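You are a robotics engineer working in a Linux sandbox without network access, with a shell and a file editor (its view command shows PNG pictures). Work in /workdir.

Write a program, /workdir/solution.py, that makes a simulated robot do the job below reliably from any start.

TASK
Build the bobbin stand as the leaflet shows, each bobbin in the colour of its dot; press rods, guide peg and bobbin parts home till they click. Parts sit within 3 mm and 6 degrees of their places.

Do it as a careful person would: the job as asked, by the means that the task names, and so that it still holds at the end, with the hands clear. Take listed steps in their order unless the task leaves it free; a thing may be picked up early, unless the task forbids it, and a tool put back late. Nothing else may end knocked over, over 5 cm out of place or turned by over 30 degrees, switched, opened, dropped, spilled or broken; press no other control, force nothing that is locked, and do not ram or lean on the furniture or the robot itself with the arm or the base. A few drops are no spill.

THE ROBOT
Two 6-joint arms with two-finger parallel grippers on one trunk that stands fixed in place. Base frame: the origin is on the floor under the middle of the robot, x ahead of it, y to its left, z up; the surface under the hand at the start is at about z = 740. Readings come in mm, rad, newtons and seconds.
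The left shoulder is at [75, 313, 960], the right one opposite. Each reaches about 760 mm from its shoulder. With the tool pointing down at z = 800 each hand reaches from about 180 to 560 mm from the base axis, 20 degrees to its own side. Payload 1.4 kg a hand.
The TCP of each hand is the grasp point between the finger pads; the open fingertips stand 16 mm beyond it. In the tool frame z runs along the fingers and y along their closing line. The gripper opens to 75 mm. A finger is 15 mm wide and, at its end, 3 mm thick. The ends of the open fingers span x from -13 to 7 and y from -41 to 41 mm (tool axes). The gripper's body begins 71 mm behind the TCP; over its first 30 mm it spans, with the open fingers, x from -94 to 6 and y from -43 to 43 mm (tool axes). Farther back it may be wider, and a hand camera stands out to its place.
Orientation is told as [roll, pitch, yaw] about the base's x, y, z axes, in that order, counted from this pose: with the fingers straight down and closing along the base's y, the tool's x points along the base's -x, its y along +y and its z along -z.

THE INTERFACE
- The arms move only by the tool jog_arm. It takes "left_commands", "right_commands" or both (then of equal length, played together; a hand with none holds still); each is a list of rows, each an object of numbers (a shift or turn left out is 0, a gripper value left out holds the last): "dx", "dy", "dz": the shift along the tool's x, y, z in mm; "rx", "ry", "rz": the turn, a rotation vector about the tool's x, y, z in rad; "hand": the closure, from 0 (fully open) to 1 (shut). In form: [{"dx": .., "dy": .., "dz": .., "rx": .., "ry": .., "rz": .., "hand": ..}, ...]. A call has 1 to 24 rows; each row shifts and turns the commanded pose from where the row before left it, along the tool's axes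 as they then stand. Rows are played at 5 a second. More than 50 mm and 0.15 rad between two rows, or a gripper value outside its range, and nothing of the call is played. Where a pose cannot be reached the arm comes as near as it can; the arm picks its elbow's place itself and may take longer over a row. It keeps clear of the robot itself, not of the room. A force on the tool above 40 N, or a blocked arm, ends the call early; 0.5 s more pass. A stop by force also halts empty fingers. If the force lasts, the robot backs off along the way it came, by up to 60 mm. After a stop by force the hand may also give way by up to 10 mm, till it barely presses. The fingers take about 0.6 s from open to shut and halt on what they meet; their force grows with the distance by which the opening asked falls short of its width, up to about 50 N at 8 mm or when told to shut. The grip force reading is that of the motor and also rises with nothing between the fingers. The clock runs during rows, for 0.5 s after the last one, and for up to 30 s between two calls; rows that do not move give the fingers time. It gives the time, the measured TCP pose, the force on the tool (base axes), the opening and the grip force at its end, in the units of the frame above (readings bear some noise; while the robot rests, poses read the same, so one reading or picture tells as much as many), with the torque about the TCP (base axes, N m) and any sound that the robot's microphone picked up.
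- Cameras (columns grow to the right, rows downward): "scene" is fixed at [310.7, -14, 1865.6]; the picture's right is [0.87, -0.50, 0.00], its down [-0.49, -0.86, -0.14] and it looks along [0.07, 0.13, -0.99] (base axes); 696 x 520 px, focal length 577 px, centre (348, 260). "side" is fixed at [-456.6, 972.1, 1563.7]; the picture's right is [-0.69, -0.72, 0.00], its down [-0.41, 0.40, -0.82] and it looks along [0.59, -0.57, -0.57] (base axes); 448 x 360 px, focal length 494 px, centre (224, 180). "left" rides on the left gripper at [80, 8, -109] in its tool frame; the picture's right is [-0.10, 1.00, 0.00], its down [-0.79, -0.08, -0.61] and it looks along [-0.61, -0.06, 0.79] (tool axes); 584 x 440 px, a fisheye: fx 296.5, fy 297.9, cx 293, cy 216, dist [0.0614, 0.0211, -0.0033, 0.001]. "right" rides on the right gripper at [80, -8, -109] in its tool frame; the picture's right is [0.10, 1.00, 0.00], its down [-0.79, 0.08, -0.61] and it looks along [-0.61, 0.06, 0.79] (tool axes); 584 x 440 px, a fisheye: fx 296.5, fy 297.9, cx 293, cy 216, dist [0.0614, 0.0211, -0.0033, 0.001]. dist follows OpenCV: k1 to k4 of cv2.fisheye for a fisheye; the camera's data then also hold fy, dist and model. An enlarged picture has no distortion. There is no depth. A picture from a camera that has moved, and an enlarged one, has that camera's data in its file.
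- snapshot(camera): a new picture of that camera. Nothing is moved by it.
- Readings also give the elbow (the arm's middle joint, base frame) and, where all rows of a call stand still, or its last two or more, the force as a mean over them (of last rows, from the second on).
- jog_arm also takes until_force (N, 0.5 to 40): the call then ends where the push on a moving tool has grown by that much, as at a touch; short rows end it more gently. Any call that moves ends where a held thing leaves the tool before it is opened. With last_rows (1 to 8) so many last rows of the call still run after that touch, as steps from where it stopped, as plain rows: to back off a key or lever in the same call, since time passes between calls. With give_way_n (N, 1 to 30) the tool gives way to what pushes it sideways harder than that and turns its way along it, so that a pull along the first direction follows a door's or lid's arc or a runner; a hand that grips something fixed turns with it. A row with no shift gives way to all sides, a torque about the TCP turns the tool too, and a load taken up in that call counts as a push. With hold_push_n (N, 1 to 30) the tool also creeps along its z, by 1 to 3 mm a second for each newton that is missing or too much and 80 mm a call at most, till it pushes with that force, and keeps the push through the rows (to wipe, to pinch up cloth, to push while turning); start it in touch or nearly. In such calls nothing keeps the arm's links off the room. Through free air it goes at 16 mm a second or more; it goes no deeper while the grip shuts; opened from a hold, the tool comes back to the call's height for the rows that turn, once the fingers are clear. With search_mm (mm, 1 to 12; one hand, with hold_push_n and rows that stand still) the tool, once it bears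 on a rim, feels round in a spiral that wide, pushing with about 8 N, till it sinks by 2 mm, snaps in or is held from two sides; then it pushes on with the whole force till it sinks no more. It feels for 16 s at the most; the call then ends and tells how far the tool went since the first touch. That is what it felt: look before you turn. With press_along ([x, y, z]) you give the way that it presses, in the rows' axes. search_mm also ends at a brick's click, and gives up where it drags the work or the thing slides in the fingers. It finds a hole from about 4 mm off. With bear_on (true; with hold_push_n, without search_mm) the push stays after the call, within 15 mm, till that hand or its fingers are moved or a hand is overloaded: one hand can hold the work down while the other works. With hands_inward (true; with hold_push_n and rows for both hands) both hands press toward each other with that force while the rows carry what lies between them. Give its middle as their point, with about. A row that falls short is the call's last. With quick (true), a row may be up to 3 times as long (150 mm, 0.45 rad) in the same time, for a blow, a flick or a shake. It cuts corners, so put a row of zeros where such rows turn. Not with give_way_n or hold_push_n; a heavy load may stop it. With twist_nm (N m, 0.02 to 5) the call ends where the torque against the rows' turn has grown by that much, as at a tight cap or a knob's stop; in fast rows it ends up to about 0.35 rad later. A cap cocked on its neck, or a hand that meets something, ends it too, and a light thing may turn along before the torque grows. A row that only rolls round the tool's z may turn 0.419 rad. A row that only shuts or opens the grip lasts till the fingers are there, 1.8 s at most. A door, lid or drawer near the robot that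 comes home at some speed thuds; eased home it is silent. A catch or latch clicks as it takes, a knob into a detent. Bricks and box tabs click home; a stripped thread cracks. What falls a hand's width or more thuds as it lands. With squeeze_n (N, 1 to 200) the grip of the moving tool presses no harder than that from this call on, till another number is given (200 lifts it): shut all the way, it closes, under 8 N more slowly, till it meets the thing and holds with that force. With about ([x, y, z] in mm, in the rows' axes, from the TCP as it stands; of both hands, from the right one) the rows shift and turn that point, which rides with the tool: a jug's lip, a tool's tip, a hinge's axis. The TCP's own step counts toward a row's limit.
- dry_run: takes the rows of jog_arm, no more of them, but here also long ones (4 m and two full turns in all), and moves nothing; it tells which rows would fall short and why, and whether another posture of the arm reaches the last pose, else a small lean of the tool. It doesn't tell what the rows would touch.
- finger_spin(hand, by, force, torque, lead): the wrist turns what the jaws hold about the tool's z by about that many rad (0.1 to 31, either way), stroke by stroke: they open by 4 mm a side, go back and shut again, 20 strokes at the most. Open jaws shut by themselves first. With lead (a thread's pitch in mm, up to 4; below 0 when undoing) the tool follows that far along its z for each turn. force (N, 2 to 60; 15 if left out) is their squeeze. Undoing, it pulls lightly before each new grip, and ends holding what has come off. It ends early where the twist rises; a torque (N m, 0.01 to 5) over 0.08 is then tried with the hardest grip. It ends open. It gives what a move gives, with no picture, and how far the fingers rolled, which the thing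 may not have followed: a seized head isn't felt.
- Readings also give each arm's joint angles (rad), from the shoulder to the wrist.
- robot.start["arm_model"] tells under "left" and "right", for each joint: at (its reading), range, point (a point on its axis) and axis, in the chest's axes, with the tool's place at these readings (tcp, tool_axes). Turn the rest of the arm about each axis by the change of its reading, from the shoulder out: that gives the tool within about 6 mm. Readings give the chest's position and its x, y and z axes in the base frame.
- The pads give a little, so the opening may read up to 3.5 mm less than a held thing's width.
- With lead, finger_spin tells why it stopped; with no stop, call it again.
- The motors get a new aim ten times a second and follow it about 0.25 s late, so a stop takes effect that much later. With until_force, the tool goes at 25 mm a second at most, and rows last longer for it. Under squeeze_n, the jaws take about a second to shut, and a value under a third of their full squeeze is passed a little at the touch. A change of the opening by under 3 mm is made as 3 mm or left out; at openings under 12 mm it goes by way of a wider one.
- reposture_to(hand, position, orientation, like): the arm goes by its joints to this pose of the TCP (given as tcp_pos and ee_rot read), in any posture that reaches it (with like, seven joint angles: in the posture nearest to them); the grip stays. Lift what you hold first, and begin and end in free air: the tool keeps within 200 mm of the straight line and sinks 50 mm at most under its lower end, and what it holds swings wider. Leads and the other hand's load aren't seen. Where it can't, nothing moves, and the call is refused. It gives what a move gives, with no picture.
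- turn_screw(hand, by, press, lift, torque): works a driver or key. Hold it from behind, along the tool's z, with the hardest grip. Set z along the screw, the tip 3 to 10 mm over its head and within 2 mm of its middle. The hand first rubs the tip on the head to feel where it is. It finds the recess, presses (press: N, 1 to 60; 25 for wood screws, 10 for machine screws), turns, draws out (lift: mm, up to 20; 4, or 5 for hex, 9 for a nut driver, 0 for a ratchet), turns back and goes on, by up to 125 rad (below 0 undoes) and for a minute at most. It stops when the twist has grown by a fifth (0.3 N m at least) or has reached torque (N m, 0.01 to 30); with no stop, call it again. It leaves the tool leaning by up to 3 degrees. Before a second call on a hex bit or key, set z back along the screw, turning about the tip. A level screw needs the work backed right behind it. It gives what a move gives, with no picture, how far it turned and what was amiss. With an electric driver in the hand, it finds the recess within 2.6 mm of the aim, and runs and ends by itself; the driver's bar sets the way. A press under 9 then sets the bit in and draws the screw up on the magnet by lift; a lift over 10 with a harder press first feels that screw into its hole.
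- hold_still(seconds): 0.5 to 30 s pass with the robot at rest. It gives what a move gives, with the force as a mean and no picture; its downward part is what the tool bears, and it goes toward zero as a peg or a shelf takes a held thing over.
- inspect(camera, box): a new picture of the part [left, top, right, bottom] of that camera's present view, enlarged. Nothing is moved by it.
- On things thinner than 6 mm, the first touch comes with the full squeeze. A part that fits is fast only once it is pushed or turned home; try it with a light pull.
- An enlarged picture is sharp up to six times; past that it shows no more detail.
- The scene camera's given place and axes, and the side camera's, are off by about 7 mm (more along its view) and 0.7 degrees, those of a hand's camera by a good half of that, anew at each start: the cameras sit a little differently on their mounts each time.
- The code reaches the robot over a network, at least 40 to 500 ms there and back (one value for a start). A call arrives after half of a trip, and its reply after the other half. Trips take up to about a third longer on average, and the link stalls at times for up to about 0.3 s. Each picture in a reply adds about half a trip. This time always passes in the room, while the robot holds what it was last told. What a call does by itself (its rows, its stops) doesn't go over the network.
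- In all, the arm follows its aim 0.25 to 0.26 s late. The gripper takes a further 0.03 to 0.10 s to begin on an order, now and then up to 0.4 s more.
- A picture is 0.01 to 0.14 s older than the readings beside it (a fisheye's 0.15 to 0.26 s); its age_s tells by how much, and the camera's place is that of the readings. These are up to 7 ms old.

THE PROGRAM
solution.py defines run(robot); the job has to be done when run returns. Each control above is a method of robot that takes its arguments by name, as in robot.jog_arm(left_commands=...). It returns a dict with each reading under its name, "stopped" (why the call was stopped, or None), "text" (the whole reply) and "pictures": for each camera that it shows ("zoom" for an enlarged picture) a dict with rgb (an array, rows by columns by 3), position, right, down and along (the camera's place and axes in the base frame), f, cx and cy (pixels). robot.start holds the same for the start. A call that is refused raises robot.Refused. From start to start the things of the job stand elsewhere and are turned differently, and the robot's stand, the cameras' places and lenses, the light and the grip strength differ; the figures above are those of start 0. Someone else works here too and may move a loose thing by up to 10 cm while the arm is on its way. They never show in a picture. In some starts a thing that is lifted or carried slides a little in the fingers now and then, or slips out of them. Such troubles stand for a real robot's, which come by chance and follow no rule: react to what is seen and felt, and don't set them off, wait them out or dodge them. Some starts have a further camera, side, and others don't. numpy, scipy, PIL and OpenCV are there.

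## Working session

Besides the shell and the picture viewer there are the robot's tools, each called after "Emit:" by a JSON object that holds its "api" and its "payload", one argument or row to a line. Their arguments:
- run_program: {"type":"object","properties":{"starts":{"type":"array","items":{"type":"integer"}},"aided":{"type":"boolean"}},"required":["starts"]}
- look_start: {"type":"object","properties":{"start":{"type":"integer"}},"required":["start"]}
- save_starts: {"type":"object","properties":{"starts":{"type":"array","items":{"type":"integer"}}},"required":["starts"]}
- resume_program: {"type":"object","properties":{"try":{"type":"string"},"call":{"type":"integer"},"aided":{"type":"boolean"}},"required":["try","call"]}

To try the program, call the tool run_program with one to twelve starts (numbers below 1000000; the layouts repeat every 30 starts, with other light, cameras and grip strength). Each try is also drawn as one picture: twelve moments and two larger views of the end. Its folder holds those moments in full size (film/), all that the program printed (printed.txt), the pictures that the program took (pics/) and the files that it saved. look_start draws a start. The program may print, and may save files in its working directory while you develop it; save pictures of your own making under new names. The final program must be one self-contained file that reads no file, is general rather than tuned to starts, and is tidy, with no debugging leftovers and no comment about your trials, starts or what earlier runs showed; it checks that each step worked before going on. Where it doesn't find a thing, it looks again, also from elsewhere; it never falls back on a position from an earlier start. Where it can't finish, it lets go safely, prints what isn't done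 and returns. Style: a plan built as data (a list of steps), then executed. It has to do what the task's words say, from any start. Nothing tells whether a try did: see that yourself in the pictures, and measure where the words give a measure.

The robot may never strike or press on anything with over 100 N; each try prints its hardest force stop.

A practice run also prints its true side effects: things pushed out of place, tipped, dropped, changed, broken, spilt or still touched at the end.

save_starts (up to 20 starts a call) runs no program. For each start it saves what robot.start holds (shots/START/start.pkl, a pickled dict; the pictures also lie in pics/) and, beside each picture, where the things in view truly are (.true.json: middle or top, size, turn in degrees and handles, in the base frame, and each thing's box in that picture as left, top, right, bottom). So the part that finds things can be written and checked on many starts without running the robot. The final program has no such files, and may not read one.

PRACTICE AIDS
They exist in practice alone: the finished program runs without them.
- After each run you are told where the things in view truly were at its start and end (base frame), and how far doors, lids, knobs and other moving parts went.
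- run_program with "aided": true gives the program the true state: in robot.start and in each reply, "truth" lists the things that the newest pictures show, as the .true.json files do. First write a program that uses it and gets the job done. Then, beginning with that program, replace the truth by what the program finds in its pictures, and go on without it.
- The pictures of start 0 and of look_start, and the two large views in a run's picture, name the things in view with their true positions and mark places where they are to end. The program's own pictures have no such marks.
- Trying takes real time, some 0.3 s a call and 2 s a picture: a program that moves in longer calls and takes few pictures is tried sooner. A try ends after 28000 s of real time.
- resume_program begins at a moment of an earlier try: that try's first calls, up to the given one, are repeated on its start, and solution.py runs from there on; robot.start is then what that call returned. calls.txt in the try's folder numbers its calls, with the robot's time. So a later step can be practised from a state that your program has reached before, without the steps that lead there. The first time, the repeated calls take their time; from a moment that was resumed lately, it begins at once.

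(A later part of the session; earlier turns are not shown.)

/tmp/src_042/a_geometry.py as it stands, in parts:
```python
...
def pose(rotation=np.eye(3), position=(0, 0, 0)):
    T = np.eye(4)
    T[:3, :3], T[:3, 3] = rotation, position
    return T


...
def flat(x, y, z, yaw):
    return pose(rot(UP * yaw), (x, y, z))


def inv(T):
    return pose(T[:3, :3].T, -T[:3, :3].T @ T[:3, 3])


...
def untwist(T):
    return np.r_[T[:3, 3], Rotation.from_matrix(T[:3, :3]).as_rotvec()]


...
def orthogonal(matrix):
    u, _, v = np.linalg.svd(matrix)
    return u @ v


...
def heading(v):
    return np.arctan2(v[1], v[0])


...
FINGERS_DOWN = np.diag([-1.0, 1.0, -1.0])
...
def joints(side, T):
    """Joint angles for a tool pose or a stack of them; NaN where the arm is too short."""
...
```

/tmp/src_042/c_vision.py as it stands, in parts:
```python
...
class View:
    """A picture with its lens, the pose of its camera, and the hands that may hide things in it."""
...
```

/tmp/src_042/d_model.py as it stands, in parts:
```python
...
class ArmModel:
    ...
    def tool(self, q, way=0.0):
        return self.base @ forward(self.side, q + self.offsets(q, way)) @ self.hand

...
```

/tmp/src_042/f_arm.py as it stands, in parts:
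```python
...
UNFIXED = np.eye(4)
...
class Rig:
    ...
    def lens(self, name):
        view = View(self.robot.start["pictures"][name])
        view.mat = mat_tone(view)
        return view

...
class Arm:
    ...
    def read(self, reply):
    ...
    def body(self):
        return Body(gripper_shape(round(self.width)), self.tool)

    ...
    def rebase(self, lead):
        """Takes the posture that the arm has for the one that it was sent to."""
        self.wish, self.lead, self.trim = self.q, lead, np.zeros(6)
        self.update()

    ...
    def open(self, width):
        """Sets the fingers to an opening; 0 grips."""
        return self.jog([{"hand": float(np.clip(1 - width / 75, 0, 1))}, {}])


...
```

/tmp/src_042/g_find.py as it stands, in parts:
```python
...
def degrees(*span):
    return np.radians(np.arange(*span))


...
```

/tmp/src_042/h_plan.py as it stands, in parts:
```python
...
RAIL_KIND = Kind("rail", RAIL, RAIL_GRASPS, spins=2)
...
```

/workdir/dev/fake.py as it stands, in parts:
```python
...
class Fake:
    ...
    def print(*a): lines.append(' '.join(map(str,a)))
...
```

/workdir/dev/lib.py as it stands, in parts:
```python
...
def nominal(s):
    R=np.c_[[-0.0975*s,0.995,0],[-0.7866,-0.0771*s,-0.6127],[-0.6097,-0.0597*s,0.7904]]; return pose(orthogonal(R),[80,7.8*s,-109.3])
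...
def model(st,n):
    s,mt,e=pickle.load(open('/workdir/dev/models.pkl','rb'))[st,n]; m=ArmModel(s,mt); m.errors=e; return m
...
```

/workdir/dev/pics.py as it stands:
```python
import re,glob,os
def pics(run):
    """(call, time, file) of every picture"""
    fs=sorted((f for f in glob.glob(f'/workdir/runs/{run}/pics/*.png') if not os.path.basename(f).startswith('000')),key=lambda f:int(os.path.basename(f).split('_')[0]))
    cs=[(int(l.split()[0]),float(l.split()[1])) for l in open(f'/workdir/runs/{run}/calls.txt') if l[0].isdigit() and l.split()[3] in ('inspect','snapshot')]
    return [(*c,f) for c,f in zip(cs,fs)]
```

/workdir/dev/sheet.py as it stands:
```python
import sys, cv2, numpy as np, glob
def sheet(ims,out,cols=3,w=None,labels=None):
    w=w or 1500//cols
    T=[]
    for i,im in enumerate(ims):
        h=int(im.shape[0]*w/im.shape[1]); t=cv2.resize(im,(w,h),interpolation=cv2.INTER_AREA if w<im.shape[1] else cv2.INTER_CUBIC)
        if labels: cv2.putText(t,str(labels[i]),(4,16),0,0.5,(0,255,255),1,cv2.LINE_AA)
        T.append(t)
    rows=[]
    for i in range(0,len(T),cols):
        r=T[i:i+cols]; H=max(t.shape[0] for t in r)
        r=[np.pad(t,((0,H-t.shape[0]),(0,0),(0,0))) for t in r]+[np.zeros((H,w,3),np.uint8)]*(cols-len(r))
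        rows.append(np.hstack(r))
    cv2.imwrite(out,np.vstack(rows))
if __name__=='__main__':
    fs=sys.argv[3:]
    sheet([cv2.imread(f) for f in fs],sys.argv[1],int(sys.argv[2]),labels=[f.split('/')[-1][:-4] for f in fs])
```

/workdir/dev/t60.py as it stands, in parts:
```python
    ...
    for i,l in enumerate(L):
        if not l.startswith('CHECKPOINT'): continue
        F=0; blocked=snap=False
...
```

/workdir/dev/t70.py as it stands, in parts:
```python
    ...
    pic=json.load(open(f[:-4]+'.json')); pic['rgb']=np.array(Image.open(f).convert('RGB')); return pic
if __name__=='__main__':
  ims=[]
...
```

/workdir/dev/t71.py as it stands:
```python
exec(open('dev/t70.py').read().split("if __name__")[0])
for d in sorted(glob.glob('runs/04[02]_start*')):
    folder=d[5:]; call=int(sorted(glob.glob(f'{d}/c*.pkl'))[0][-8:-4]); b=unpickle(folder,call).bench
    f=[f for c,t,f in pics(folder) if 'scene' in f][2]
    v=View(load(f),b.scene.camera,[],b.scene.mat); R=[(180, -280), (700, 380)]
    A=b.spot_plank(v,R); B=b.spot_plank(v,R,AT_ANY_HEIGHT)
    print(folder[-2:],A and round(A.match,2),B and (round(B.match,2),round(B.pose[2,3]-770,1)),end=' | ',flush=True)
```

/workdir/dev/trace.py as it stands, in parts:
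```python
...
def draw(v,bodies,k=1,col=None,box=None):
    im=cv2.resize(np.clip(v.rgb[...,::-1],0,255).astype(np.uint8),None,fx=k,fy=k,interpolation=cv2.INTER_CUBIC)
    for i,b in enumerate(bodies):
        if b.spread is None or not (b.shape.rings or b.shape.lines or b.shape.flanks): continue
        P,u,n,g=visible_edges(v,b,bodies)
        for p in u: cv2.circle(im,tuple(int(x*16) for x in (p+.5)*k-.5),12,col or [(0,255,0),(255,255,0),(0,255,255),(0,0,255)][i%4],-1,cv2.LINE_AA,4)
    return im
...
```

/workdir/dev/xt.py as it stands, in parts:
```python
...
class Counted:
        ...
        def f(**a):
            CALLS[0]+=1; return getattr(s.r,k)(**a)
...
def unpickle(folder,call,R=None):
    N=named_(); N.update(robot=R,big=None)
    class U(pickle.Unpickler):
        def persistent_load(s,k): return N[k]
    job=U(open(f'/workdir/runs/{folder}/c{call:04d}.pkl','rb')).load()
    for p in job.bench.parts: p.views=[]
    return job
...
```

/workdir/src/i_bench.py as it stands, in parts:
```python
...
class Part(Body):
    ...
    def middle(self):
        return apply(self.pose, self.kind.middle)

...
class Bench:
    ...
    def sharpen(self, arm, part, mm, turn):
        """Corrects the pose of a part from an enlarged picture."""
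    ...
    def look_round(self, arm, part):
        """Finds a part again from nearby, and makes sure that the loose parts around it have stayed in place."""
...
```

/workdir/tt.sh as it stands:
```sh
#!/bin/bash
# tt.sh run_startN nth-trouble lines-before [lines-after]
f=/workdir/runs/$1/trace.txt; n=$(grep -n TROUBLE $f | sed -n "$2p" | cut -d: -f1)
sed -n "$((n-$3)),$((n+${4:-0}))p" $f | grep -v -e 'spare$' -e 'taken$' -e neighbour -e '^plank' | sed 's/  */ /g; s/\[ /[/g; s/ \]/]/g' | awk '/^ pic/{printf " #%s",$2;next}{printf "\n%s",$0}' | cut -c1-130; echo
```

```bash
cd /workdir
cat dev/lib.py | head -30; sed -n 1,80p src/d_model.py; cat > dev/rp.py <<'E'
# replay helpers: views of recorded pictures with the camera poses that the program believed
exec(open('dev/lib.py').read()); exec(open('dev/trace.py').read()); exec(open('dev/xt.py').read().split('run_=run')[0]); exec(open('dev/pics.py').read())
import json,sys
from PIL import Image
LINE=[]
def trace(*a): LINE.append(a)
SHOWN=[]
def show(tag,views,bodies): SHOWN.append((tag,views,[copy.copy(b) for b in bodies]))
def load(f):
    pic=json.load(open(f[:-4]+'.json')); pic['rgb']=np.array(Image.open(f).convert('RGB')); return pic
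def told_mount(name):
    s=1 if name=='left' else -1
    pic=json.load(open(f'start0/pics/000_{name}.json'))
    T=pose(Rotation.from_euler("xyz",{'left':[0.012,0,-0.002],'right':[0.002,0,0.002]}[name]).as_matrix()@FINGERS_DOWN,{'left':[235.8,489.6,968.7],'right':[264.2,-69.0,969.2]}[name])
    return inv(T)@pose(orthogonal(np.array([pic[k] for k in ("right","down","along")]).T),pic['position'])
def calls(folder): return {int(l.split()[0]):l for l in open(f'runs/{folder}/calls.txt') if l[0].isdigit()}
def start_mount(folder,name):
    pic=json.load(open(f'runs/{folder}/pics/000_{name}.json')); return pic
def view_of(job,folder,f,name,width=None):
    b=job.bench; a=next(a for a in b.arms if a.name==name); pic=load(f)
    cam=pose(orthogonal(np.array([pic[k] for k in ("right","down","along")]).T),pic['position'])
    a.q=joints(a.side,cam@inv(told_mount(name))); a.fix=UNFIXED; a.rebase(np.zeros(6))
    if width is not None: a.width=width
    return View(pic,a.tool@a.model.mount,[x.body() for x in b.arms],a.lens.mat)
def ims(items,out='/tmp/s.png',cols=3):
    sys.path.insert(0,'dev'); from sheet import sheet
    sheet([draw(v,b) for v,b in items],out,cols)
E
grep -m5 -E "inspect|snapshot" runs/042_start64/calls.txt; cat runs/042_start64/pics/000_left.json 2>/dev/null | head -c 600; echo; cat runs/042_start68/pics/000_left.json | head -c 600
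```

```text
import glob, pickle, time, sys, json
for f in sorted(glob.glob('/workdir/src/[a-y]*_*.py')): exec(compile(open(f).read(),f,'exec'))
np.set_printoptions(precision=2, suppress=True, linewidth=170)
sys.path.insert(0,'/workdir/dev')
from sheet import sheet
def readT(r,n): return pose(Rotation.from_euler('xyz',r[n+'_ee_rot']).as_matrix()@FINGERS_DOWN,r[n+'_tcp_pos'])
def nominal(s):
    R=np.c_[[-0.0975*s,0.995,0],[-0.7866,-0.0771*s,-0.6127],[-0.6097,-0.0597*s,0.7904]]; return pose(orthogonal(R),[80,7.8*s,-109.3])
def draw(v,bodies,k=1,col=None,box=None):
    im=cv2.resize(np.clip(v.rgb[...,::-1],0,255).astype(np.uint8),None,fx=k,fy=k,interpolation=cv2.INTER_CUBIC)
    for i,b in enumerate(bodies):
        if not (b.shape.rings or b.shape.lines or b.shape.flanks): continue
        P,u,n,g=visible_edges(v,b,bodies)
        for p in u: cv2.circle(im,tuple(int(x*16) for x in (p+.5)*k-.5),10,col or [(0,255,0),(255,255,0),(0,255,255),(0,0,255)][i%4],-1,cv2.LINE_AA,4)
    return im
def deg(v): return np.r_[v[:3],np.degrees(v[3:])]
def model(st,n):
    s,mt,e=pickle.load(open('/workdir/dev/models.pkl','rb'))[st,n]; m=ArmModel(s,mt); m.errors=e; return m
def toolOf(m,r,n): return m.tool(joints(m.side,readT(r,n)))
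def fit_params(make,p,sig,groups,reaches=(6,4,3,2,2,2)):
    """groups: list of (pose, spread, [(view,arg,occluders)]) ; make(p,arg)->Shape. returns p, poses"""
    p=np.array(p,float); p0=p.copy(); sig=np.ones(len(p))*sig; Ts=[g[0].copy() for g in groups]; n=len(p)+6*len(groups); tot=np.zeros(n)
    W=np.zeros((n,n)); W[:len(p),:len(p)]=np.diag(1/sig**2)
    for i,g in enumerate(groups): W[len(p)+6*i:len(p)+6*i+6,len(p)+6*i:len(p)+6*i+6]=np.linalg.inv(g[1])
    for reach in reaches:
        JJ=[];SS=[]
        for i,g in enumerate(groups):
            T=Ts[i]
            for v,arg,occ in g[2]:
                eye=apply(inv(T),v.camera[:3,3]); step=np.clip(5*norm(eye)/v.focal[0],.5,6); S=make(p,arg); P,D=S.edges(eye,step)


# --------------------------------------------------------------- calibration

class ArmModel:
    """Where a tool truly is for given joint readings, learned from looks at the plank.

    The unknowns are the errors of the arm's base and of the hand, the joints' zero errors,
    their sag under the links' weight, and the play of the first joint.
    """

    SCALE = np.r_[[15] * 3, [0.015] * 3, [3] * 3, [0.01] * 3, [0.025] * 6,
                  [0.0005, 0.001, 0.003, 0.006, 0.002], 0.001]
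    USUAL = np.r_[8, 0, 0, 0, -0.012, 0, [0] * 9, 0.03, 0, 0, [0.0005, 0.0007, 0.007, 0.012, 0], -0.0015]
    TYPICAL = np.array([0, 0.5, 1.7, 0.5, 1.57, 0])

    def __init__(self, side, mount):
        self.side, self.mount, self.looks = side, mount, []
        self.adopt(np.zeros(len(self.SCALE)))

    def adopt(self, errors):
        self.errors, self.values = errors, self.USUAL + errors * self.SCALE
        self.base = shift(*column(self.side)) @ twist(self.values[:6]) @ shift(*-column(self.side))
        self.hand, self.sag = twist(self.values[6:12]), np.r_[0, self.values[18:23]]
        self.usual = self.offsets(self.TYPICAL)

    def offsets(self, q, way=0.0):
        return self.values[12:18] + self.sag * weight_torques(self.side, q) + np.r_[self.values[23] * way, np.zeros(5)]

    def tool(self, q, way=0.0):
        return self.base @ forward(self.side, q + self.offsets(q, way)) @ self.hand

    def links(self, q):
        """Points along the axis of the upper arm, and along those of the forearm, the wrist and its motor."""
        points, axes, _ = chain(self.side, q + self.usual)
        shoulder, elbow, fore, wrist, motor = apply(self.base, np.r_[points, [points[3] + 66 * self.side * axes[4]]])
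        lower = np.r_[np.linspace(elbow, fore, 9), np.linspace(fore, wrist, 3)[1:], np.linspace(fore, motor, 4)[1:]]
        return np.linspace(shoulder, elbow, 9), lower

    def rough(self, T):
        """The joint readings for a true pose or a stack of them, with the usual sag."""
        return joints(self.side, inv(self.base) @ T @ inv(self.hand)) - self.usual

    def readings(self, T, way=0.0):
        """The joint readings at which the tool truly has the pose T."""
        q = self.rough(T)
        true = q + self.usual
        for _ in range(3):
            q = true - self.offsets(q, way)
        return q

    def strained(self, q, point, force):
        """The posture to aim at for a point of the tool to exert a force (N) in the posture q."""
        return q + push_torques(self.side, q, point, force) * (1 / STIFFNESS + self.sag)

    def give(self, q, point, force):
        """How far (mm) the aim has to lie beyond the tool to press down with a force; too far, and the robot stops."""
        return norm((forward(self.side, self.strained(q, point, -force * UP)) - forward(self.side, q))[:3, 3])

    def learn(self, q, way, camera, plank):
        """Adds a look in which the plank, seen from the pose camera, was aligned as the body plank."""
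        back = np.kron(np.eye(2), plank.pose[:3, :3].T)
        noise = back @ (plank.covariance + spread(0.4, 0.1)) @ back.T
        self.looks.append((q, way, inv(camera) @ plank.pose, np.linalg.cholesky(np.linalg.inv(noise)).T))

    def misfits(self, plank, errors):
        self.adopt(errors)
        return np.array([weight @ untwist(inv(plank) @ self.tool(q, way) @ self.mount @ seen)
                         for q, way, seen, weight in self.looks])

    def solve(self, plank):
        errors = self.errors
        for _ in range(3):
            misfit = self.misfits(plank, errors)
            trust = np.repeat(1 / np.sqrt(1 + (misfit ** 2).sum(1) / 25), 6)
            slopes = np.array([(self.misfits(plank, errors + 1e-4 * e) - misfit).ravel() * trust / 1e-4
                               for e in np.eye(len(errors))])
            information = slopes @ slopes.T + np.eye(len(errors))
            errors = errors - np.linalg.solve(information, slopes @ (misfit.ravel() * trust) + errors)
        return norm(self.misfits(plank, errors), axis=1)
1 0.1 s snapshot
3 3.0 s snapshot
5 5.6 s snapshot
6 6.3 s snapshot
7 6.8 s snapshot
{"position": [190.7, 455.0, 1131.3], "right": [0.0943, 0.9955, 0.0118], "down": [0.7861, -0.0816, 0.6126], "along": [0.6109, -0.0485, -0.7903], "f": 296.5, "cx": 293.0, "cy": 216.0, "fy": 297.9, "dist": [0.0614, 0.0211, -0.0033, 0.001], "model": "fisheye", "age_s": 0.241}
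{"position": [238.1, 109.6, 1079.8], "right": [0.0979, 0.9952, -0.0056], "down": [0.787, -0.074, 0.6124], "along": [0.609, -0.0645, -0.7905], "f": 296.5, "cx": 293.0, "cy": 216.0, "fy": 297.9, "dist": [0.0614, 0.0211, -0.0033, 0.001], "model": "fisheye", "age_s": 0.212}
```

```bash
cd /workdir && cat > dev/t71.py <<'E'
exec(open('dev/rp.py').read())
import re
CASES=[]
for folder in sorted(os.path.basename(p) for p in glob.glob('runs/04[02]_start*') if os.path.isdir(p)):
    L=open(f'runs/{folder}/trace.txt').read().split('\n')
    i=next((i for i,l in enumerate(L) if l.startswith('=== rail')),None)
    if i is None: continue
    cs=[l for l in L[:i] if l.startswith('CHECKPOINT')]; call=int(cs[-1].split()[1]); name=L[i].split()[2]
    t=float(L[i].split()[-1])
    fs=[f for c,tt,f in pics(folder) if tt>t+0.5][:3]
    if [os.path.basename(f).split('_')[1][:-4] for f in fs[:2]]!=[name,'zoom']: print(folder,'skip',fs); continue
    if any(l.startswith('tray') for l in L[L.index(cs[-1]):i]): print(folder,'hunted'); continue
    second=sum(l.startswith('sharpen') for l in L[i:i+14])>1
    CASES.append((folder,call,name,fs[:2+second]))
def state(p): 
    R=p.pose[:3,:3]; return np.r_[p.middle[2]-756,np.degrees(R[2,1]),np.degrees(R[2,0])].round(1)
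def replay(case):
    folder,call,name,fs=case; job=unpickle(folder,call); b=job.bench; arm=next(a for a in b.arms if a.name==name)
    part=next(p for p in b.parts if p.kind is RAIL_KIND); it=iter(fs); out=[state(part)]
    if FLAT: part.pose=flat(*part.middle[:2],746,heading(part.pose[:3,0]))
    arm.look=lambda pts=None: view_of(job,folder,next(it),name,46)
    m0=part.middle
    try:
        b.look_round(arm,part); out.append(state(part)); b.sharpen(arm,part,3,5); out.append(state(part))
        if len(fs)>2: b.sharpen(arm,part,2,3); out.append(state(part))
    except Trouble as e: out.append(e)
    return out,[round(l[3],2) for l in LINE if l[0]=='sharpen'][-1],(inv(part.pose)[:3,:3]@(part.middle-m0)).round(1)
FLAT=len(sys.argv)>1
if __name__=='__main__':
    print(deg(untwist(inv(nominal(1))@told_mount('left'))),deg(untwist(inv(nominal(-1))@told_mount('right'))))
    last=[]
    for c in CASES:
        o,m,d=replay(c); print(c[0],c[2],*o,m,d,flush=True); last.append(SHOWN[-1])
    ims([(v[0],b[:1]) for _,v,b in last],cols=5)
E
python dev/t71.py
```

```text
[-0.29  0.12 -0.94 -0.03  0.02 -0.1 ] [-1.18  0.01  0.75 -0.07 -0.02 -0.08]
040_start30 left [-4.4  9.   1.6] [-3.1 10.1 -0.2] [-2.9  8.1 -0. ] [-1.8  8.1 -0.1] 0.9 [-1.4 -1.   2.8]
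040_start32 left [ 1.  -1.   0.2] [ 0.7 -0.  -0.2] [ 0.8 -0.1 -0.2] [ 0.5 -0.1 -0.2] 1.0 [ 1.8  2.5 -0.5]
040_start33 right [ 0.7  7.5 -0.3] [ 2.4  6.5 -0.6] [ 2.3  6.4 -0.8] [ 2.5  6.7 -0.6] 0.99 [ 5.3 -1.3  2. ]
040_start37 left [ 1.2  0.2 -0.2] [ 0.5 -0.2  0. ] [ 0.4 -0.   0. ] [0.8 0.1 0.1] 0.45 [-0.5  0.4 -0.4]
040_start39 right [-0.9  6.3  0.8] [-1.5  2.3  0.3] [-0.1  2.3 -1. ] [-1.9  2.  -0.3] 0.96 [ 4.2  1.8 -1. ]
040_start41 left [0.3 0.9 0.2] [-1.8  0.5  0.1] [-1.6 -0.2  0.2] [-1.1 -0.3  0.1] 1.0 [ 4.9 -2.8 -1.4]
040_start43 right [ 0.7 -0.4  0.2] [-0.1 -0.9 -0.3] [-0.3 -0.7 -0.3] [-0.5 -0.5 -0.4] 0.97 [-0.8 -2.7 -1.3]
040_start44 left [ 0.7 10.7 -0.2] [-0.1 -0.3  0. ] [ 0.1 -0.3  0. ] [-0.  -0.4  0. ] 0.91 [ 1.  -2.5 -0.8]
040_start48 right [ 2.  -0.4 -0.2] [ 1.8  0.6 -0.6] [ 1.8  1.6 -0.6] [ 1.3  1.1 -0.6] 1.0 [ 0.8 -0.8 -0.6]
040_start49 right [ 0.6  0.5 -0.1] [-0.2 -0.1 -0.3] [-0.4 -0.1 -0.2] [-0.3 -0.3 -0.1] 0.98 [ 3.2  3.2 -0.9]
042_start61 right [-1.4  3.4  0.3] [-0.8  2.3 -0.3] [-0.6 -0.1 -0.1] [-0.3  0.1 -0.1] 1.0 [ 1.1 -2.4  1.1]
042_start64 right [-0.9  9.7  1.4] [-3.8 10.6 -0.3] [-4.8 10.4 -0.3] [-4.6 10.4 -0.3] 0.94 [ 2.5  2.4 -4.2]
042_start68 left [-2.9 -0.9  0.3] [ 0.1 -0.   0. ] [ 0.1 -0.1  0.1] [ 1.2 -3.1  0. ] 0.54 [-0.3 -6.8  3.8]Traceback (most recent call last):
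  File "/workdir/dev/t71.py", line 33, in <module>
    o,m,d=replay(c); print(c[0],c[2],*o,m,d,flush=True); last.append(SHOWN[-1])
          ~~~~~~^^^
  File "/workdir/dev/t71.py", line 25, in replay
    if len(fs)>2: b.sharpen(arm,part,2,3); out.append(state(part))
                  ~~~~~~~~~^^^^^^^^^^^^^^
  File "/workdir/src/i_bench.py", line 447, in sharpen
    align([view], bodies, reaches=(24, 8, 3), search=True)
    ~~~~~^^^^^^^^^^^^^^^^^^^^^^^^^^^^^^^^^^^^^^^^^^^^^^^^^
  File "/workdir/src/c_vision.py", line 134, in align
    points, pixels, normals, gain = visible_edges(view, body, bodies)
                                    ~~~~~~~~~~~~~^^^^^^^^^^^^^^^^^^^^
  File "/workdir/src/c_vision.py", line 75, in visible_edges
    points, tangents = body.shape.edges(local_eye, step)
                       ~~~~~~~~~~~~~~~~^^^^^^^^^^^^^^^^^
  File "/workdir/src/b_shapes.py", line 54, in edges
    n = max(2, int(norm(b - a) / step))
               ~~~^^^^^^^^^^^^^^^^^^^^
ValueError: cannot convert float NaN to integer
```

```bash
cd /workdir && awk '/^=== rail/{f=1} f' runs/042_start78/trace.txt | grep -v -e 'spare$' -e 'taken$' -e neighbour -e '^plank' -e followed -e 'plank moved' -e settle | sed 's/  */ /g; s/\[ /[/g; s/ \]/]/g' | awk '/^ pic/{printf " #%s",$2;next}{printf "\n%s",$0}' | cut -c1-130 | sed -n '14,48p'
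```

```text
!! 1837.7 thud None
TROUBLE dev drop of the rail
tray 1.02 0.75 316.0 -344.0 274.0
 guess rail 0.64 0.78 [403.65 -253.09 761.21]  #145
examine rail [0.76] [3.22 -0.98 2.34 1.82 0.04 0.42] [0. -0.12 0.99] #146
=== rail right -0.61 8 15 seat 1886.2
round 0.84 138 [-0.92 0.96 1.94]
sharpen rail 0.84 0.84 244 [-1.45 0.09 0.04 0.09 -0.05 0.02] #147
sharpen rail 0.83 0.84 485 [-0.86 0.18 -0.06 -0.53 -0.01 -0.] #148
grip 21.3 [-0.39 -0.16 0.02]
feel 0.7 224 [0.32 -0.58 -0.17 1.67 0.03 -0.65] #149
CHECKPOINT 1219 cpu 315
feel 0.69 225 [0.28 0.02 0.1 0.05 0.13 -0.06] #150
watch -0.36 2232 [167.44 54.13 1037.29]
measure 0.7 704 0.95 297 [0.7 0. -0.3 0.3 -0. -0.] [0.6 0.5 0.4 0.1 -0.1 -0.2] #151
 in hand [-0.82 -0.02 0.26 -0.08 0.09 0.01]
 offset [[-0.69 -0.34 41.89]
 [-1.29 -0.61 40.11]] [-0.1 0.59]
measure 0.68 715 0.92 320 [-0.1 0.5 0.2 0.1 -0.1 0.] [-0.2 0.4 0.9 -0. -0.1 -0.] #152
 in hand [-0.07 -0.02 -0.06 -0.14 0.07 0.02]
 offset [[-0.18 1.12 17.57]
 [-2.07 0.3 16.91]] [-0.03 0.22]
 dip 8.0 12.08 [-1.1 -0.9 1.5]
 bear 1.5 2 [-1.06 -0.69 12.14] [-0.52 -0.25 0.87] False
 bear 5 2 [2.08 3.41 12.18] [0.43 1.01 5.37] False
 bear 8 2.5 [2.29 3.5 12.2] [0.21 -0.09 7.4] False
 bear 2.0 0.0 [0.39 2.46 13.09] [-0.85 -0.97 -1.] False
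measure 0.67 704 0.92 318 [0.1 0.3 0.3 -0. 0.1 -0.1] [-0.2 0. -0. -0.1 0. -0.] #153
 in hand [-0.47 0.02 0.14 0.11 -0.03 -0.09]
 offset [[-0.13 2.09 16.7]
 [-1.28 1.6 15.88]] [-0.08 0.26]
 dip 8.0 12.54 [0. 0.6 2.1]
 bear 1.5 2 [0.21 -0.24 12.18] [0.05 -0.42 0.85] False
 bear 5 2 [3.47 1.25 12.17] [0.03 -0.39 2.68] False
 bear 8 2.5 [3.18 1.8 11.98] [0.9 0.64 7.67] False
```

```bash
cd /workdir && R=runs/042_start78; python - <<'E'
import cv2,numpy as np,glob
R='runs/042_start78/'
g=lambda n: cv2.imread(glob.glob(R+f'v{n}_*')[0])
rows=[np.hstack([cv2.resize(g(146),(1000,500)),cv2.resize(g(148),(500,500))]), cv2.resize(g(152),(1500,int(g(152).shape[0]*1500/g(152).shape[1])))]
cv2.imwrite('/tmp/s.png',np.vstack(rows))
E
```

```text
(no output)
```

View /tmp/s.png

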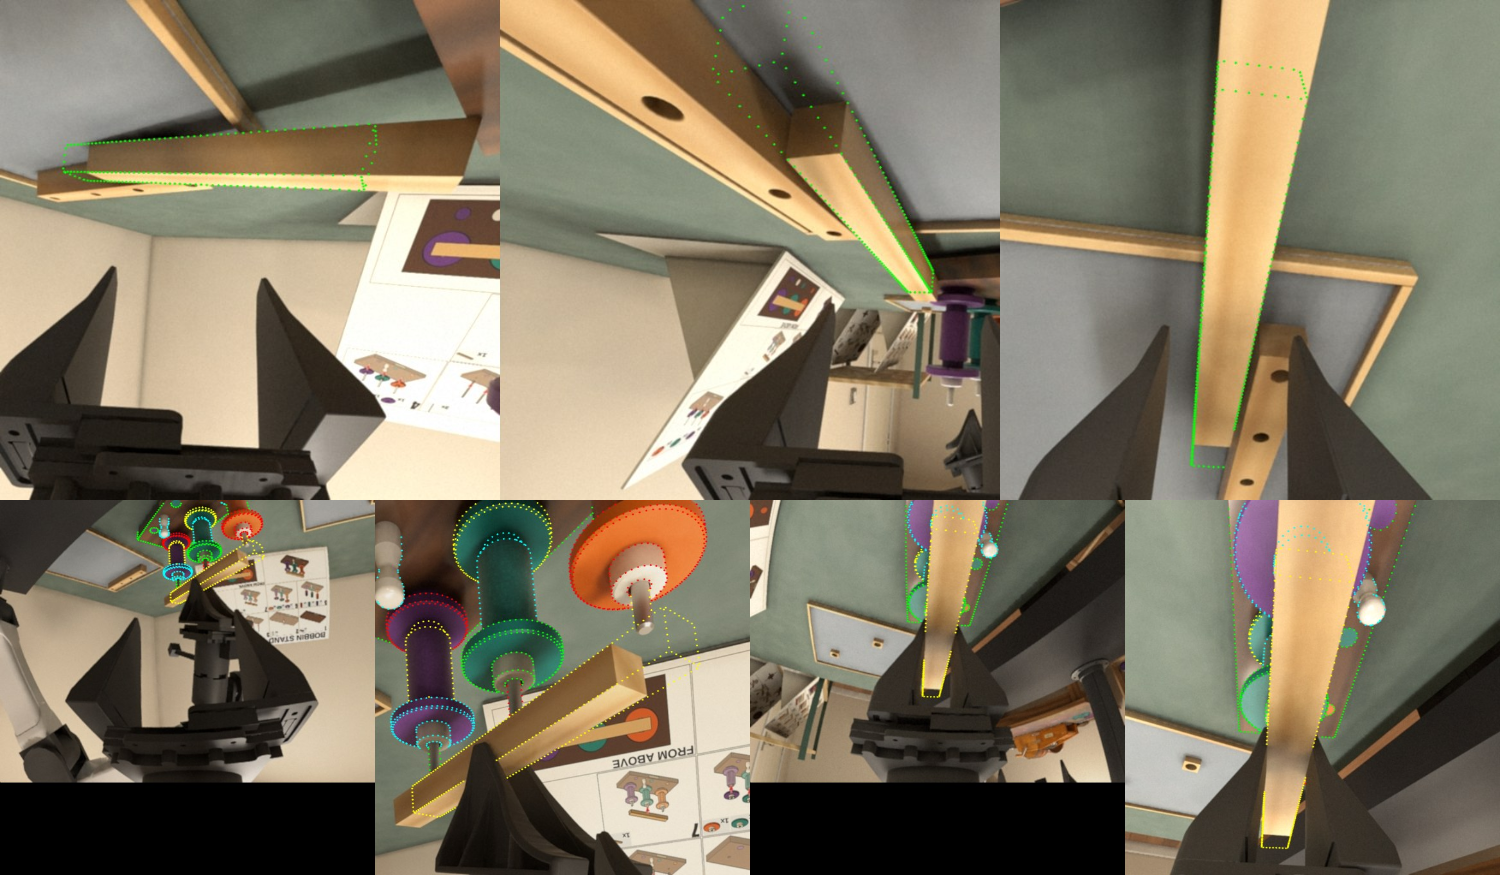

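```bash
cd /workdir
./tt.sh 042_start70 99 0 2>/dev/null; grep -n TROUBLE runs/042_start70/trace.txt | cut -c1-90 | head -8; grep -n TROUBLE runs/042_start66/trace.txt | cut -c1-90 | head -4; grep -n "CHECKPOINT" runs/042_start70/trace.txt | tail -2;  grep -n "CHECKPOINT" runs/042_start66/trace.txt | tail -2; python - <<'E'
import sys; sys.path.insert(0,'dev')
from pics import pics
for f,n in (('042_start70',None),('042_start66',None)):
    P=pics(f); import glob
    c=int(sorted(glob.glob(f'runs/{f}/c0*.pkl')+glob.glob(f'runs/{f}/c1*.pkl'))[-1][-8:-4])
    print(f,c,[(cc,x.split('/')[-1]) for cc,t,x in P if cc>c][:26])
E
```

```text
159:TROUBLE there is no way to take the guide peg
499:TROUBLE dev drop of the purple whorl
724:TROUBLE dev drop of the purple core
1154:TROUBLE dev drop of the orange end
1228:TROUBLE the orange end is not to be found
1316:TROUBLE the orange end is not to be found
1404:TROUBLE the orange end is not to be found
1478:TROUBLE the orange end is not to be found
171:TROUBLE a move was stopped: stopped in row 7 (right hand): the held thing left the too
314:TROUBLE the guide peg is not to be found
448:TROUBLE the guide peg is not to be found
584:TROUBLE the guide peg is not to be found
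1132:CHECKPOINT 953 cpu 222
1150:CHECKPOINT 967 cpu 223
146:CHECKPOINT 94 cpu 27
169:CHECKPOINT 107 cpu 38
042_start70 967 [(975, '1025_scene.png'), (978, '1028_left.png'), (980, '1030_left.png'), (982, '1032_left.png'), (984, '1034_left.png'), (986, '1036_left.png'), (988, '1038_left.png'), (990, '1040_left.png'), (992, '1042_left.png'), (995, '1045_left.png'), (997, '1047_left.png'), (999, '1049_left.png'), (1002, '1052_left.png'), (1004, '1054_left.png'), (1006, '1056_left.png'), (1008, '1058_left.png'), (1010, '1060_left.png'), (1013, '1063_left.png'), (1015, '1065_left.png'), (1017, '1067_left.png'), (1019, '1069_left.png'), (1021, '1071_left.png'), (1023, '1073_left.png'), (1028, '1079_right.png'), (1030, '1081_right.png'), (1032, '1083_right.png')]
042_start66 107 [(112, '133_scene.png'), (115, '136_right.png'), (117, '138_right.png'), (119, '140_right.png'), (121, '143_right.png'), (123, '145_right.png'), (125, '147_right.png'), (127, '150_right.png'), (129, '152_right.png'), (132, '156_right.png'), (133, '157_zoom.png'), (135, '159_right.png'), (136, '160_zoom.png'), (139, '163_right.png'), (141, '166_right.png'), (143, '168_right.png'), (145, '170_right.png'), (147, '172_right.png'), (149, '175_right.png'), (151, '177_right.png'), (153, '179_right.png'), (155, '181_right.png'), (157, '184_right.png'), (159, '186_right.png'), (161, '188_right.png'), (163, '190_right.png')]
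```

```bash
cd /workdir && P=runs/042_start70/pics; Q=runs/042_start66/pics; python dev/sheet.py /tmp/s.png 3 $P/1028_left.png $P/1030_left.png $P/1032_left.png $Q/136_right.png $Q/138_right.png $Q/157_zoom.png; ./tt.sh 042_start66 1 24 42 | cut -c1-110
```

```text
 plank moved by 0.07
=== guide peg right -2.11 -15 -15 rest 170.0
 followed [-1. -5. 9. -3. 2. -3.]
round 0.83 47 [-0.44 0.07 -0.87]
sharpen guide peg 0.8 0.8 140 [2.53 -0.14 0.65 -0.01 -0.6 -0.] #4
settle [1.91 -0.76 0.49 0.16 -0.08 0.05] 2.11
settle [0.98 0.11 0.21 0.04 -0.22 0.03] 1.01
sharpen guide peg 0.8 0.69 275 [0.24 0.58 -1.11 -0.12 0.16 -0.] #5
settle [-0.59 -0.51 -0.26 0.06 -0.2 0.1] 0.82
settle [-0.12 0.17 0.58 -0. -0.2 0.1] 0.61
grip 16.6 [-0.78 0.13 0.26]
feel 0.75 103 [-0.02 0.42 0.99 -0.36 -0.21 -0.08]
 slides [46. -9. -13.] #6
CHECKPOINT 107 cpu 38
!! 198.9 None stopped in row 7 (right hand): the held thing left the tool; the commanded pose is now the measu
TROUBLE a move was stopped: stopped in row 7 (right hand): the held thing left the tool; the commanded pose is
 plank moved by 0.08
 followed [0. -11. 9. -2. -0. 1.]
 followed [3. 5. -15. 13. 4. 1.]
 followed [-1. 0. 6. -6. -5. 1.]
 followed [-1. 5. -5. 1. 0. -8.]
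 followed [8. 0. 2. 0. 3. 7.]
 followed [-2. -2. 0. -0. 1. 4.]
 followed [-4. -2. 2. -5. -5. -7.]
 followed [4. 4. -7. 12. 1. 1.]
tray 0.97 0.8 390.0 -228.0 276.0
 guess rod 1.0 0.9 [507.68 -183.58 818.29] 
 guess rod 1.0 0.9 [512.59 -233.39 818.64] 
 guess rod 1.0 0.86 [498.39 -134.68 818.87] 
 guess purple core 0.99 0.82 [258.18 -219.19 763.72] 
 guess rail 0.82 0.87 [401.52 -218.99 752.43] 
 guess orange core 0.98 0.69 [341.04 -214.85 761.35] 
 guess teal core 0.99 0.67 [283.08 -304.83 762.31] 
 guess guide peg 0.68 0.71 [652.52 -33.37 749.2] 
```

View /tmp/s.png

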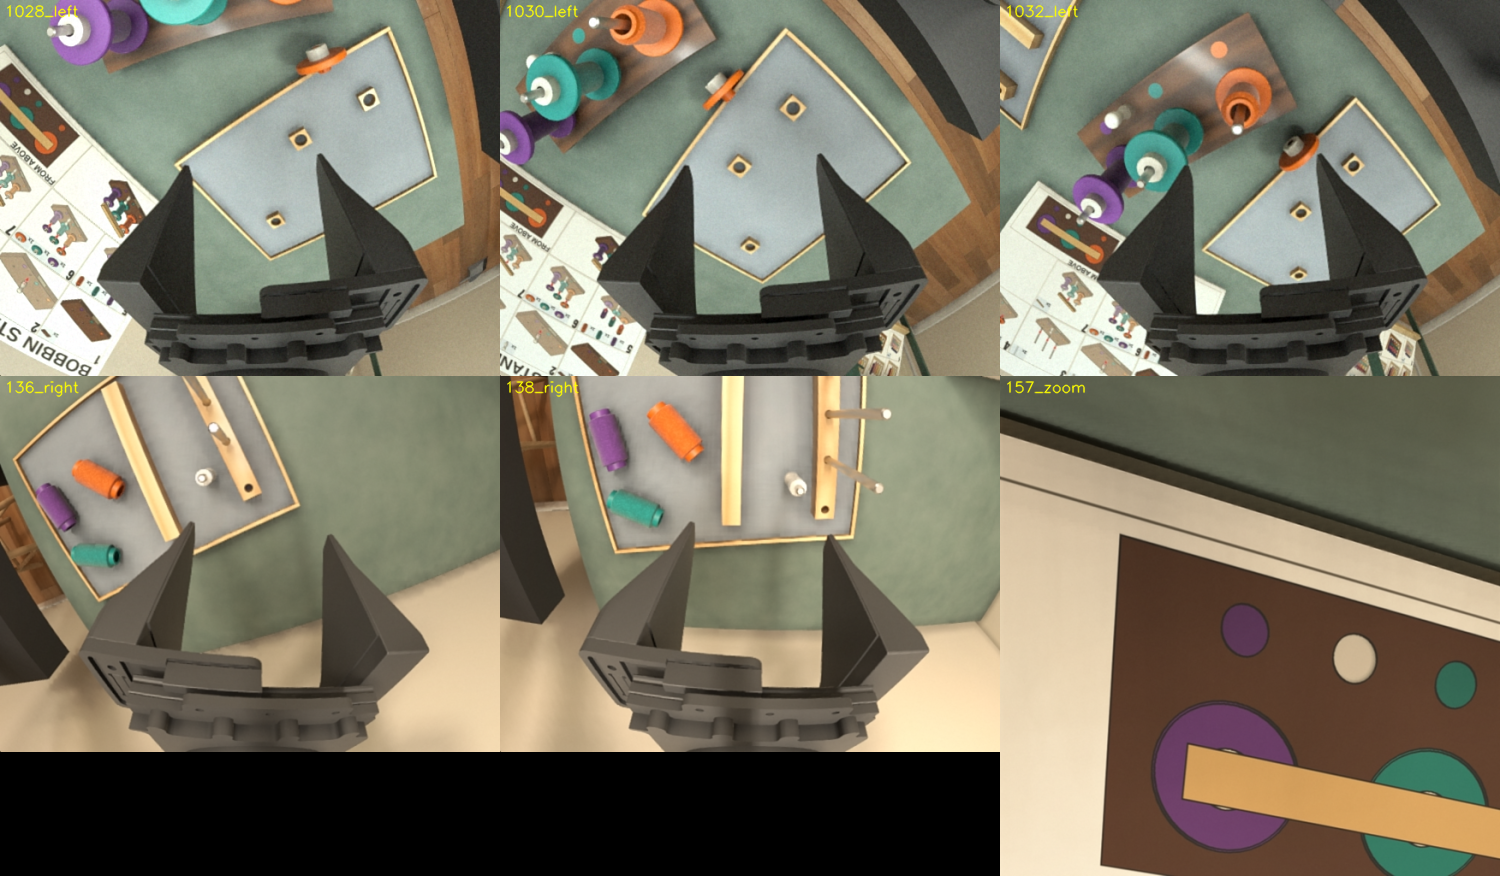

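```bash
cd /workdir && grep -n -E "TROUBLE|^===" runs/042_start65/trace.txt | cut -c1-90 | head -30; ./tt.sh 042_start65 1 14 | cut -c1-110; ./tt.sh 042_start65 2 12 | cut -c1-110; cat dev/x16.py
```

```text
151:=== rod left -4.32 70 -20 rest 157.8
180:=== guide peg right -4.1 30 -10 rest 225.3
187:TROUBLE the guide peg is not where it was
234:=== guide peg right -3.96 0 0 rest 285.8
249:TROUBLE something is in the way of the right hand
292:=== guide peg right -5.15 -11 -10 rest 355.0
307:TROUBLE something is in the way of the right hand
352:=== guide peg right -5.33 -14 -15 rest 422.8
368:TROUBLE something is in the way of the right hand
409:=== guide peg right -6.35 0 0 rest 497.2
424:TROUBLE something is in the way of the right hand
467:=== guide peg right -7.87 0 0 rest 567.3
481:TROUBLE something is in the way of the right hand
522:=== guide peg right -4.5 29 30 rest 636.0
537:TROUBLE something is in the way of the right hand
581:=== guide peg right -6.01 29 30 rest 710.8
598:TROUBLE something is in the way of the right hand
643:=== guide peg right -7.48 -14 -15 rest 787.1
668:=== guide peg left -0.67 50 -40 seat 825.7
717:=== rod left -0.52 55 55 seat 904.5
738:TROUBLE dev drop of the rod
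774:TROUBLE the rod is not to be seen in the fingers
778:TROUBLE there is no place to set the rod down
781:TROUBLE there is no place to set the rod down
784:TROUBLE there is no place to set the rod down
787:TROUBLE there is no place to set the rod down
790:TROUBLE there is no place to set the rod down
793:TROUBLE there is no place to set the rod down
796:TROUBLE there is no place to set the rod down
799:TROUBLE there is no place to set the rod down

 slides [42. 23. 23. 23. 20. 18. 17. 20.] #6
CHECKPOINT 108 cpu 55
 followed [-5. 7. -10. 32. 10. -8.]
CHECKPOINT 114 cpu 55
 plank moved by 0.1
=== guide peg right -4.1 30 -10 rest 225.3
 followed [-1. -1. 1. 1. -5. -4.]
round 0.04 47 [1.06 -1.05 0.17]
sharpen guide peg 0.0 0.0 145 [-0.38 0.48 0.14 -0.02 -0.42 0.] #7
TROUBLE the guide peg is not where it was


sharpen guide peg 0.79 0.8 150 [1.27 -0.13 0.94 0.1 1.27 -0.01] #10
settle [-1.8 -0.56 0.3 -0.14 -0.23 -0.08] 1.91
sharpen guide peg 0.81 0.56 299 [-0.28 -0.37 -2.67 -0.28 -0.55 -0.01] #11
settle [-0.29 -1.19 0.81 0.09 0.07 -0.05] 1.47
settle [0.21 -0.44 0.06 0.22 -0.04 -0.11] 0.49
settle [1.54 -3.94 3.74 0.6 0.1 -0.26] 5.64
settle [0.36 -3.94 3.02 0.32 -0.08 0.05] 4.98
settle [0.23 -4.22 3.22 0.24 -0.08 -0.07] 5.31
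settle [-0.01 -4. 3.22 0.3 -0.14 0.] 5.13
TROUBLE something is in the way of the right hand

# deliberate drops
PATIENCE=5000
DROP={}
travel_=Bench.travel
def travel(s,arm,T,make_way=True):
    p=arm.held
    if p is not None and make_way and not p.overturned and p.kind in DROP and norm(T[:2,3]-arm.tool[:2,3])>100:
        DROP[p.kind]-=1
        if DROP[p.kind]==0:
            rng=DROP['rng']; s.make_room(arm,T); path=s.way_to(arm,T,12)
            if path:
                fine=np.vstack([between(arm.side,a,b,10,.03) for a,b in zip(path,path[1:])])
                k=max(int(len(fine)*rng.uniform(.2,.9)),2); arm.follow([arm.q,*fine[:k:4],fine[k]])
                if p.kind in (WHORL_KIND,END_KIND) and rng.random()<.7:
                    for _ in range(40):
                        G=shift(0,0,rng.uniform(0,40))@arm.tool@pose(rot(rng.normal(0,1,3)))
                        if (G@arm.load.pose)[2,2]<0.05 and leeway(arm.model.rough(G))>.1 and s.clutter(beside=arm.other).slack(arm.model,G,arm.width,arm.load,15)>=15:
                            with contextlib.suppress(Trouble): travel_(s,arm,G)
                            break
                trace('DROP',str(p),(arm.tool@arm.load.pose)[:3,3],(arm.tool@arm.load.pose)[:3,2])
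                arm.open(70); arm.open(0)
                raise Trouble(f'dev drop of the {p}')
    return travel_(s,arm,T,make_way)
Bench.travel=travel
def run(robot):
    rng=np.random.default_rng(int(abs(robot.start['left_tcp_pos'][0]*1000+robot.start['right_tcp_pos'][1]*10)))
    DROP.update({'rng':rng,WHORL_KIND:int(rng.integers(1,4)),END_KIND:int(rng.integers(1,4))})
    u=rng.random()
    if u<.45: DROP[ROD_KIND]=int(rng.integers(1,4))
    elif u<.65: DROP[PEG_KIND]=1
    else: DROP[CORE_KIND]=int(rng.integers(1,4))
    if rng.random()<.5: DROP[RAIL_KIND]=1
    run_(Counted(robot))
```

```bash
cd /workdir && R=runs/042_start65; for n in 3 4 5 6 7 8; do ./tt.sh 042_start65 $n 11 | grep -E "sharpen|settle" | tail -7 | sed -n '1,2p;$p'| cut -c1-100; done; ./tt.sh 042_start65 10 40 | cut -c1-110;  python dev/sheet.py /tmp/s.png 3 $R/v010_*.jpg $R/v011_*.jpg $R/v015_*.jpg $R/v019_*.jpg  $R/v023_*.jpg $R/v031_*.jpg
```

```text
settle [1.17 1.11 -0.47 0.1 -0.01 0.07] 1.68
sharpen guide peg 0.74 0.51 368 [0.03 0.23 1.92 -0.23 0.13 -0.] #15
settle [-0.12 3.37 4.87 -0.24 -0.05 0.22] 5.92
sharpen guide peg 0.83 0.59 276 [-0.22 -0.15 -3.27 -0.28 -0.15 -0.] #19
settle [-1.11 -1.78 0.61 0.4 -0.19 0.48] 2.19
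settle [-1.88 -6.32 3.89 0.84 -0.28 0.32] 7.66
settle [0.7 0.65 -1. 0.07 0.08 -0.27] 1.38
sharpen guide peg 0.81 0.8 300 [-0.06 -0.06 -1.7 -0.1 -0.31 -0.01] #23
settle [1.1 -2.24 4. 0.02 -0.24 0.01] 4.71
settle [-0.21 -0.11 -1.2 0.02 0.49 0.] 1.23
sharpen guide peg 0.82 0.55 302 [-0.61 -0. -3.44 -0.23 -0.84 -0.] #27
settle [-0.16 -3.52 3.35 0.44 -0.06 0.32] 4.86
settle [-0.02 1.12 -0.94 0.2 0.07 0.26] 1.46
sharpen guide peg 0.79 0.8 386 [0.85 0.56 -0.49 -0.01 -0.07 -0.] #31
settle [1.1 5.02 4.78 -0.39 -0.12 0.2] 7.02
settle [1.33 -0.85 -0.51 0.33 0.08 -0.09] 1.66
settle [1.83 0.72 -0.45 0.15 0.14 -0.02] 2.02
settle [0.47 3.78 4.99 -0.28 -0.25 -0.01] 6.28
 #49
CHECKPOINT 497 cpu 221
 followed [-2. -3. 12. -15. -3. 4.]
DROP rod [564.17 -8.34 804.89] [0.02 -0.02 1.]
TROUBLE dev drop of the rod
 followed [3. 4. 4. -4. 7. 7.]
 plank moved by 0.47
 followed [-10. -0. 1. -10. 29. -0.]
feel 0.47 58 [-0.12 -0.16 0.09 -0.66 -0.46 0.98]
feel 0.45 56 [-0.05 -0.2 -0.75 -0.65 -0.25 1.07]
feel 0.6 40 [-8.5 -0.41 -5.96 -0.29 -26.63 0.13]
 slides [10. -0. 1. 0. 1. -0. -1. -0.] #50
watch 0.92 1610 [458.73 7.69 863.2]
 followed [0. -4. -4. -6. -6. -6.]
 slides [9. -15. 0. -23. -30. -12. -17. -17.]
measure 0.35 161 0.94 684 [0.1 -1.8 0.2 0.2 -0.2 0.] [-0.2 0.2 0.2 0.1 0. -0.1] #51
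feel 0.43 60 [0.04 -0.05 0.13 -0.11 0.03 0.18]
feel 0.51 53 [-1.74 -0.06 3.14 -0.13 2.78 0.15]
feel 0.64 42 [-2.31 -0.31 -3.81 0.61 -32.39 -0.35]
 slides [14. 1. 1. 0. 1. 1. -1. 2.] #52
 slides [12. 4. 6. 17. 16. 5. -2. 5.]
measure 0.49 155 0.94 680 [-0. -1.7 0.1 0.1 -0.2 0.] [-0.1 0.3 0.3 0.1 -0. -0.1] #53
 in hand [4.8 0.59 21.89 1.24 -2.03 -0.52]
 offset [[20.87 -50.52 49.6]] [-18.01 27.96]
 slides [-10. -24. -18. -32. -18. -17. -30. -30.]
measure 0.25 179 0.94 716 [-0.7 -1.7 0.9 0.3 -0.1 0.2] [-0.6 0.1 -0.5 0. -0. 0.] #54
feel 0.27 75 [-0.23 0.34 0.06 -0.44 -0.32 -0.04]
feel 0.35 74 [-2.85 0.4 1.57 -0.42 -6.1 -0.09]
feel 0.47 66 [-5.33 0.43 -0.29 0.09 -15.93 -0.25]
 slides [11. -12. -9. -15. -13. -16. -13. -18.] #55
 slides [16. -0. -0. -11. -10. -13. -14. -17.]
measure 0.39 170 0.95 705 [-0.8 -3.4 0.9 0.4 -0.3 0.3] [-0.7 0.4 -0.3 0.1 -0. -0.] #56
TROUBLE the rod is not to be seen in the fingers
```

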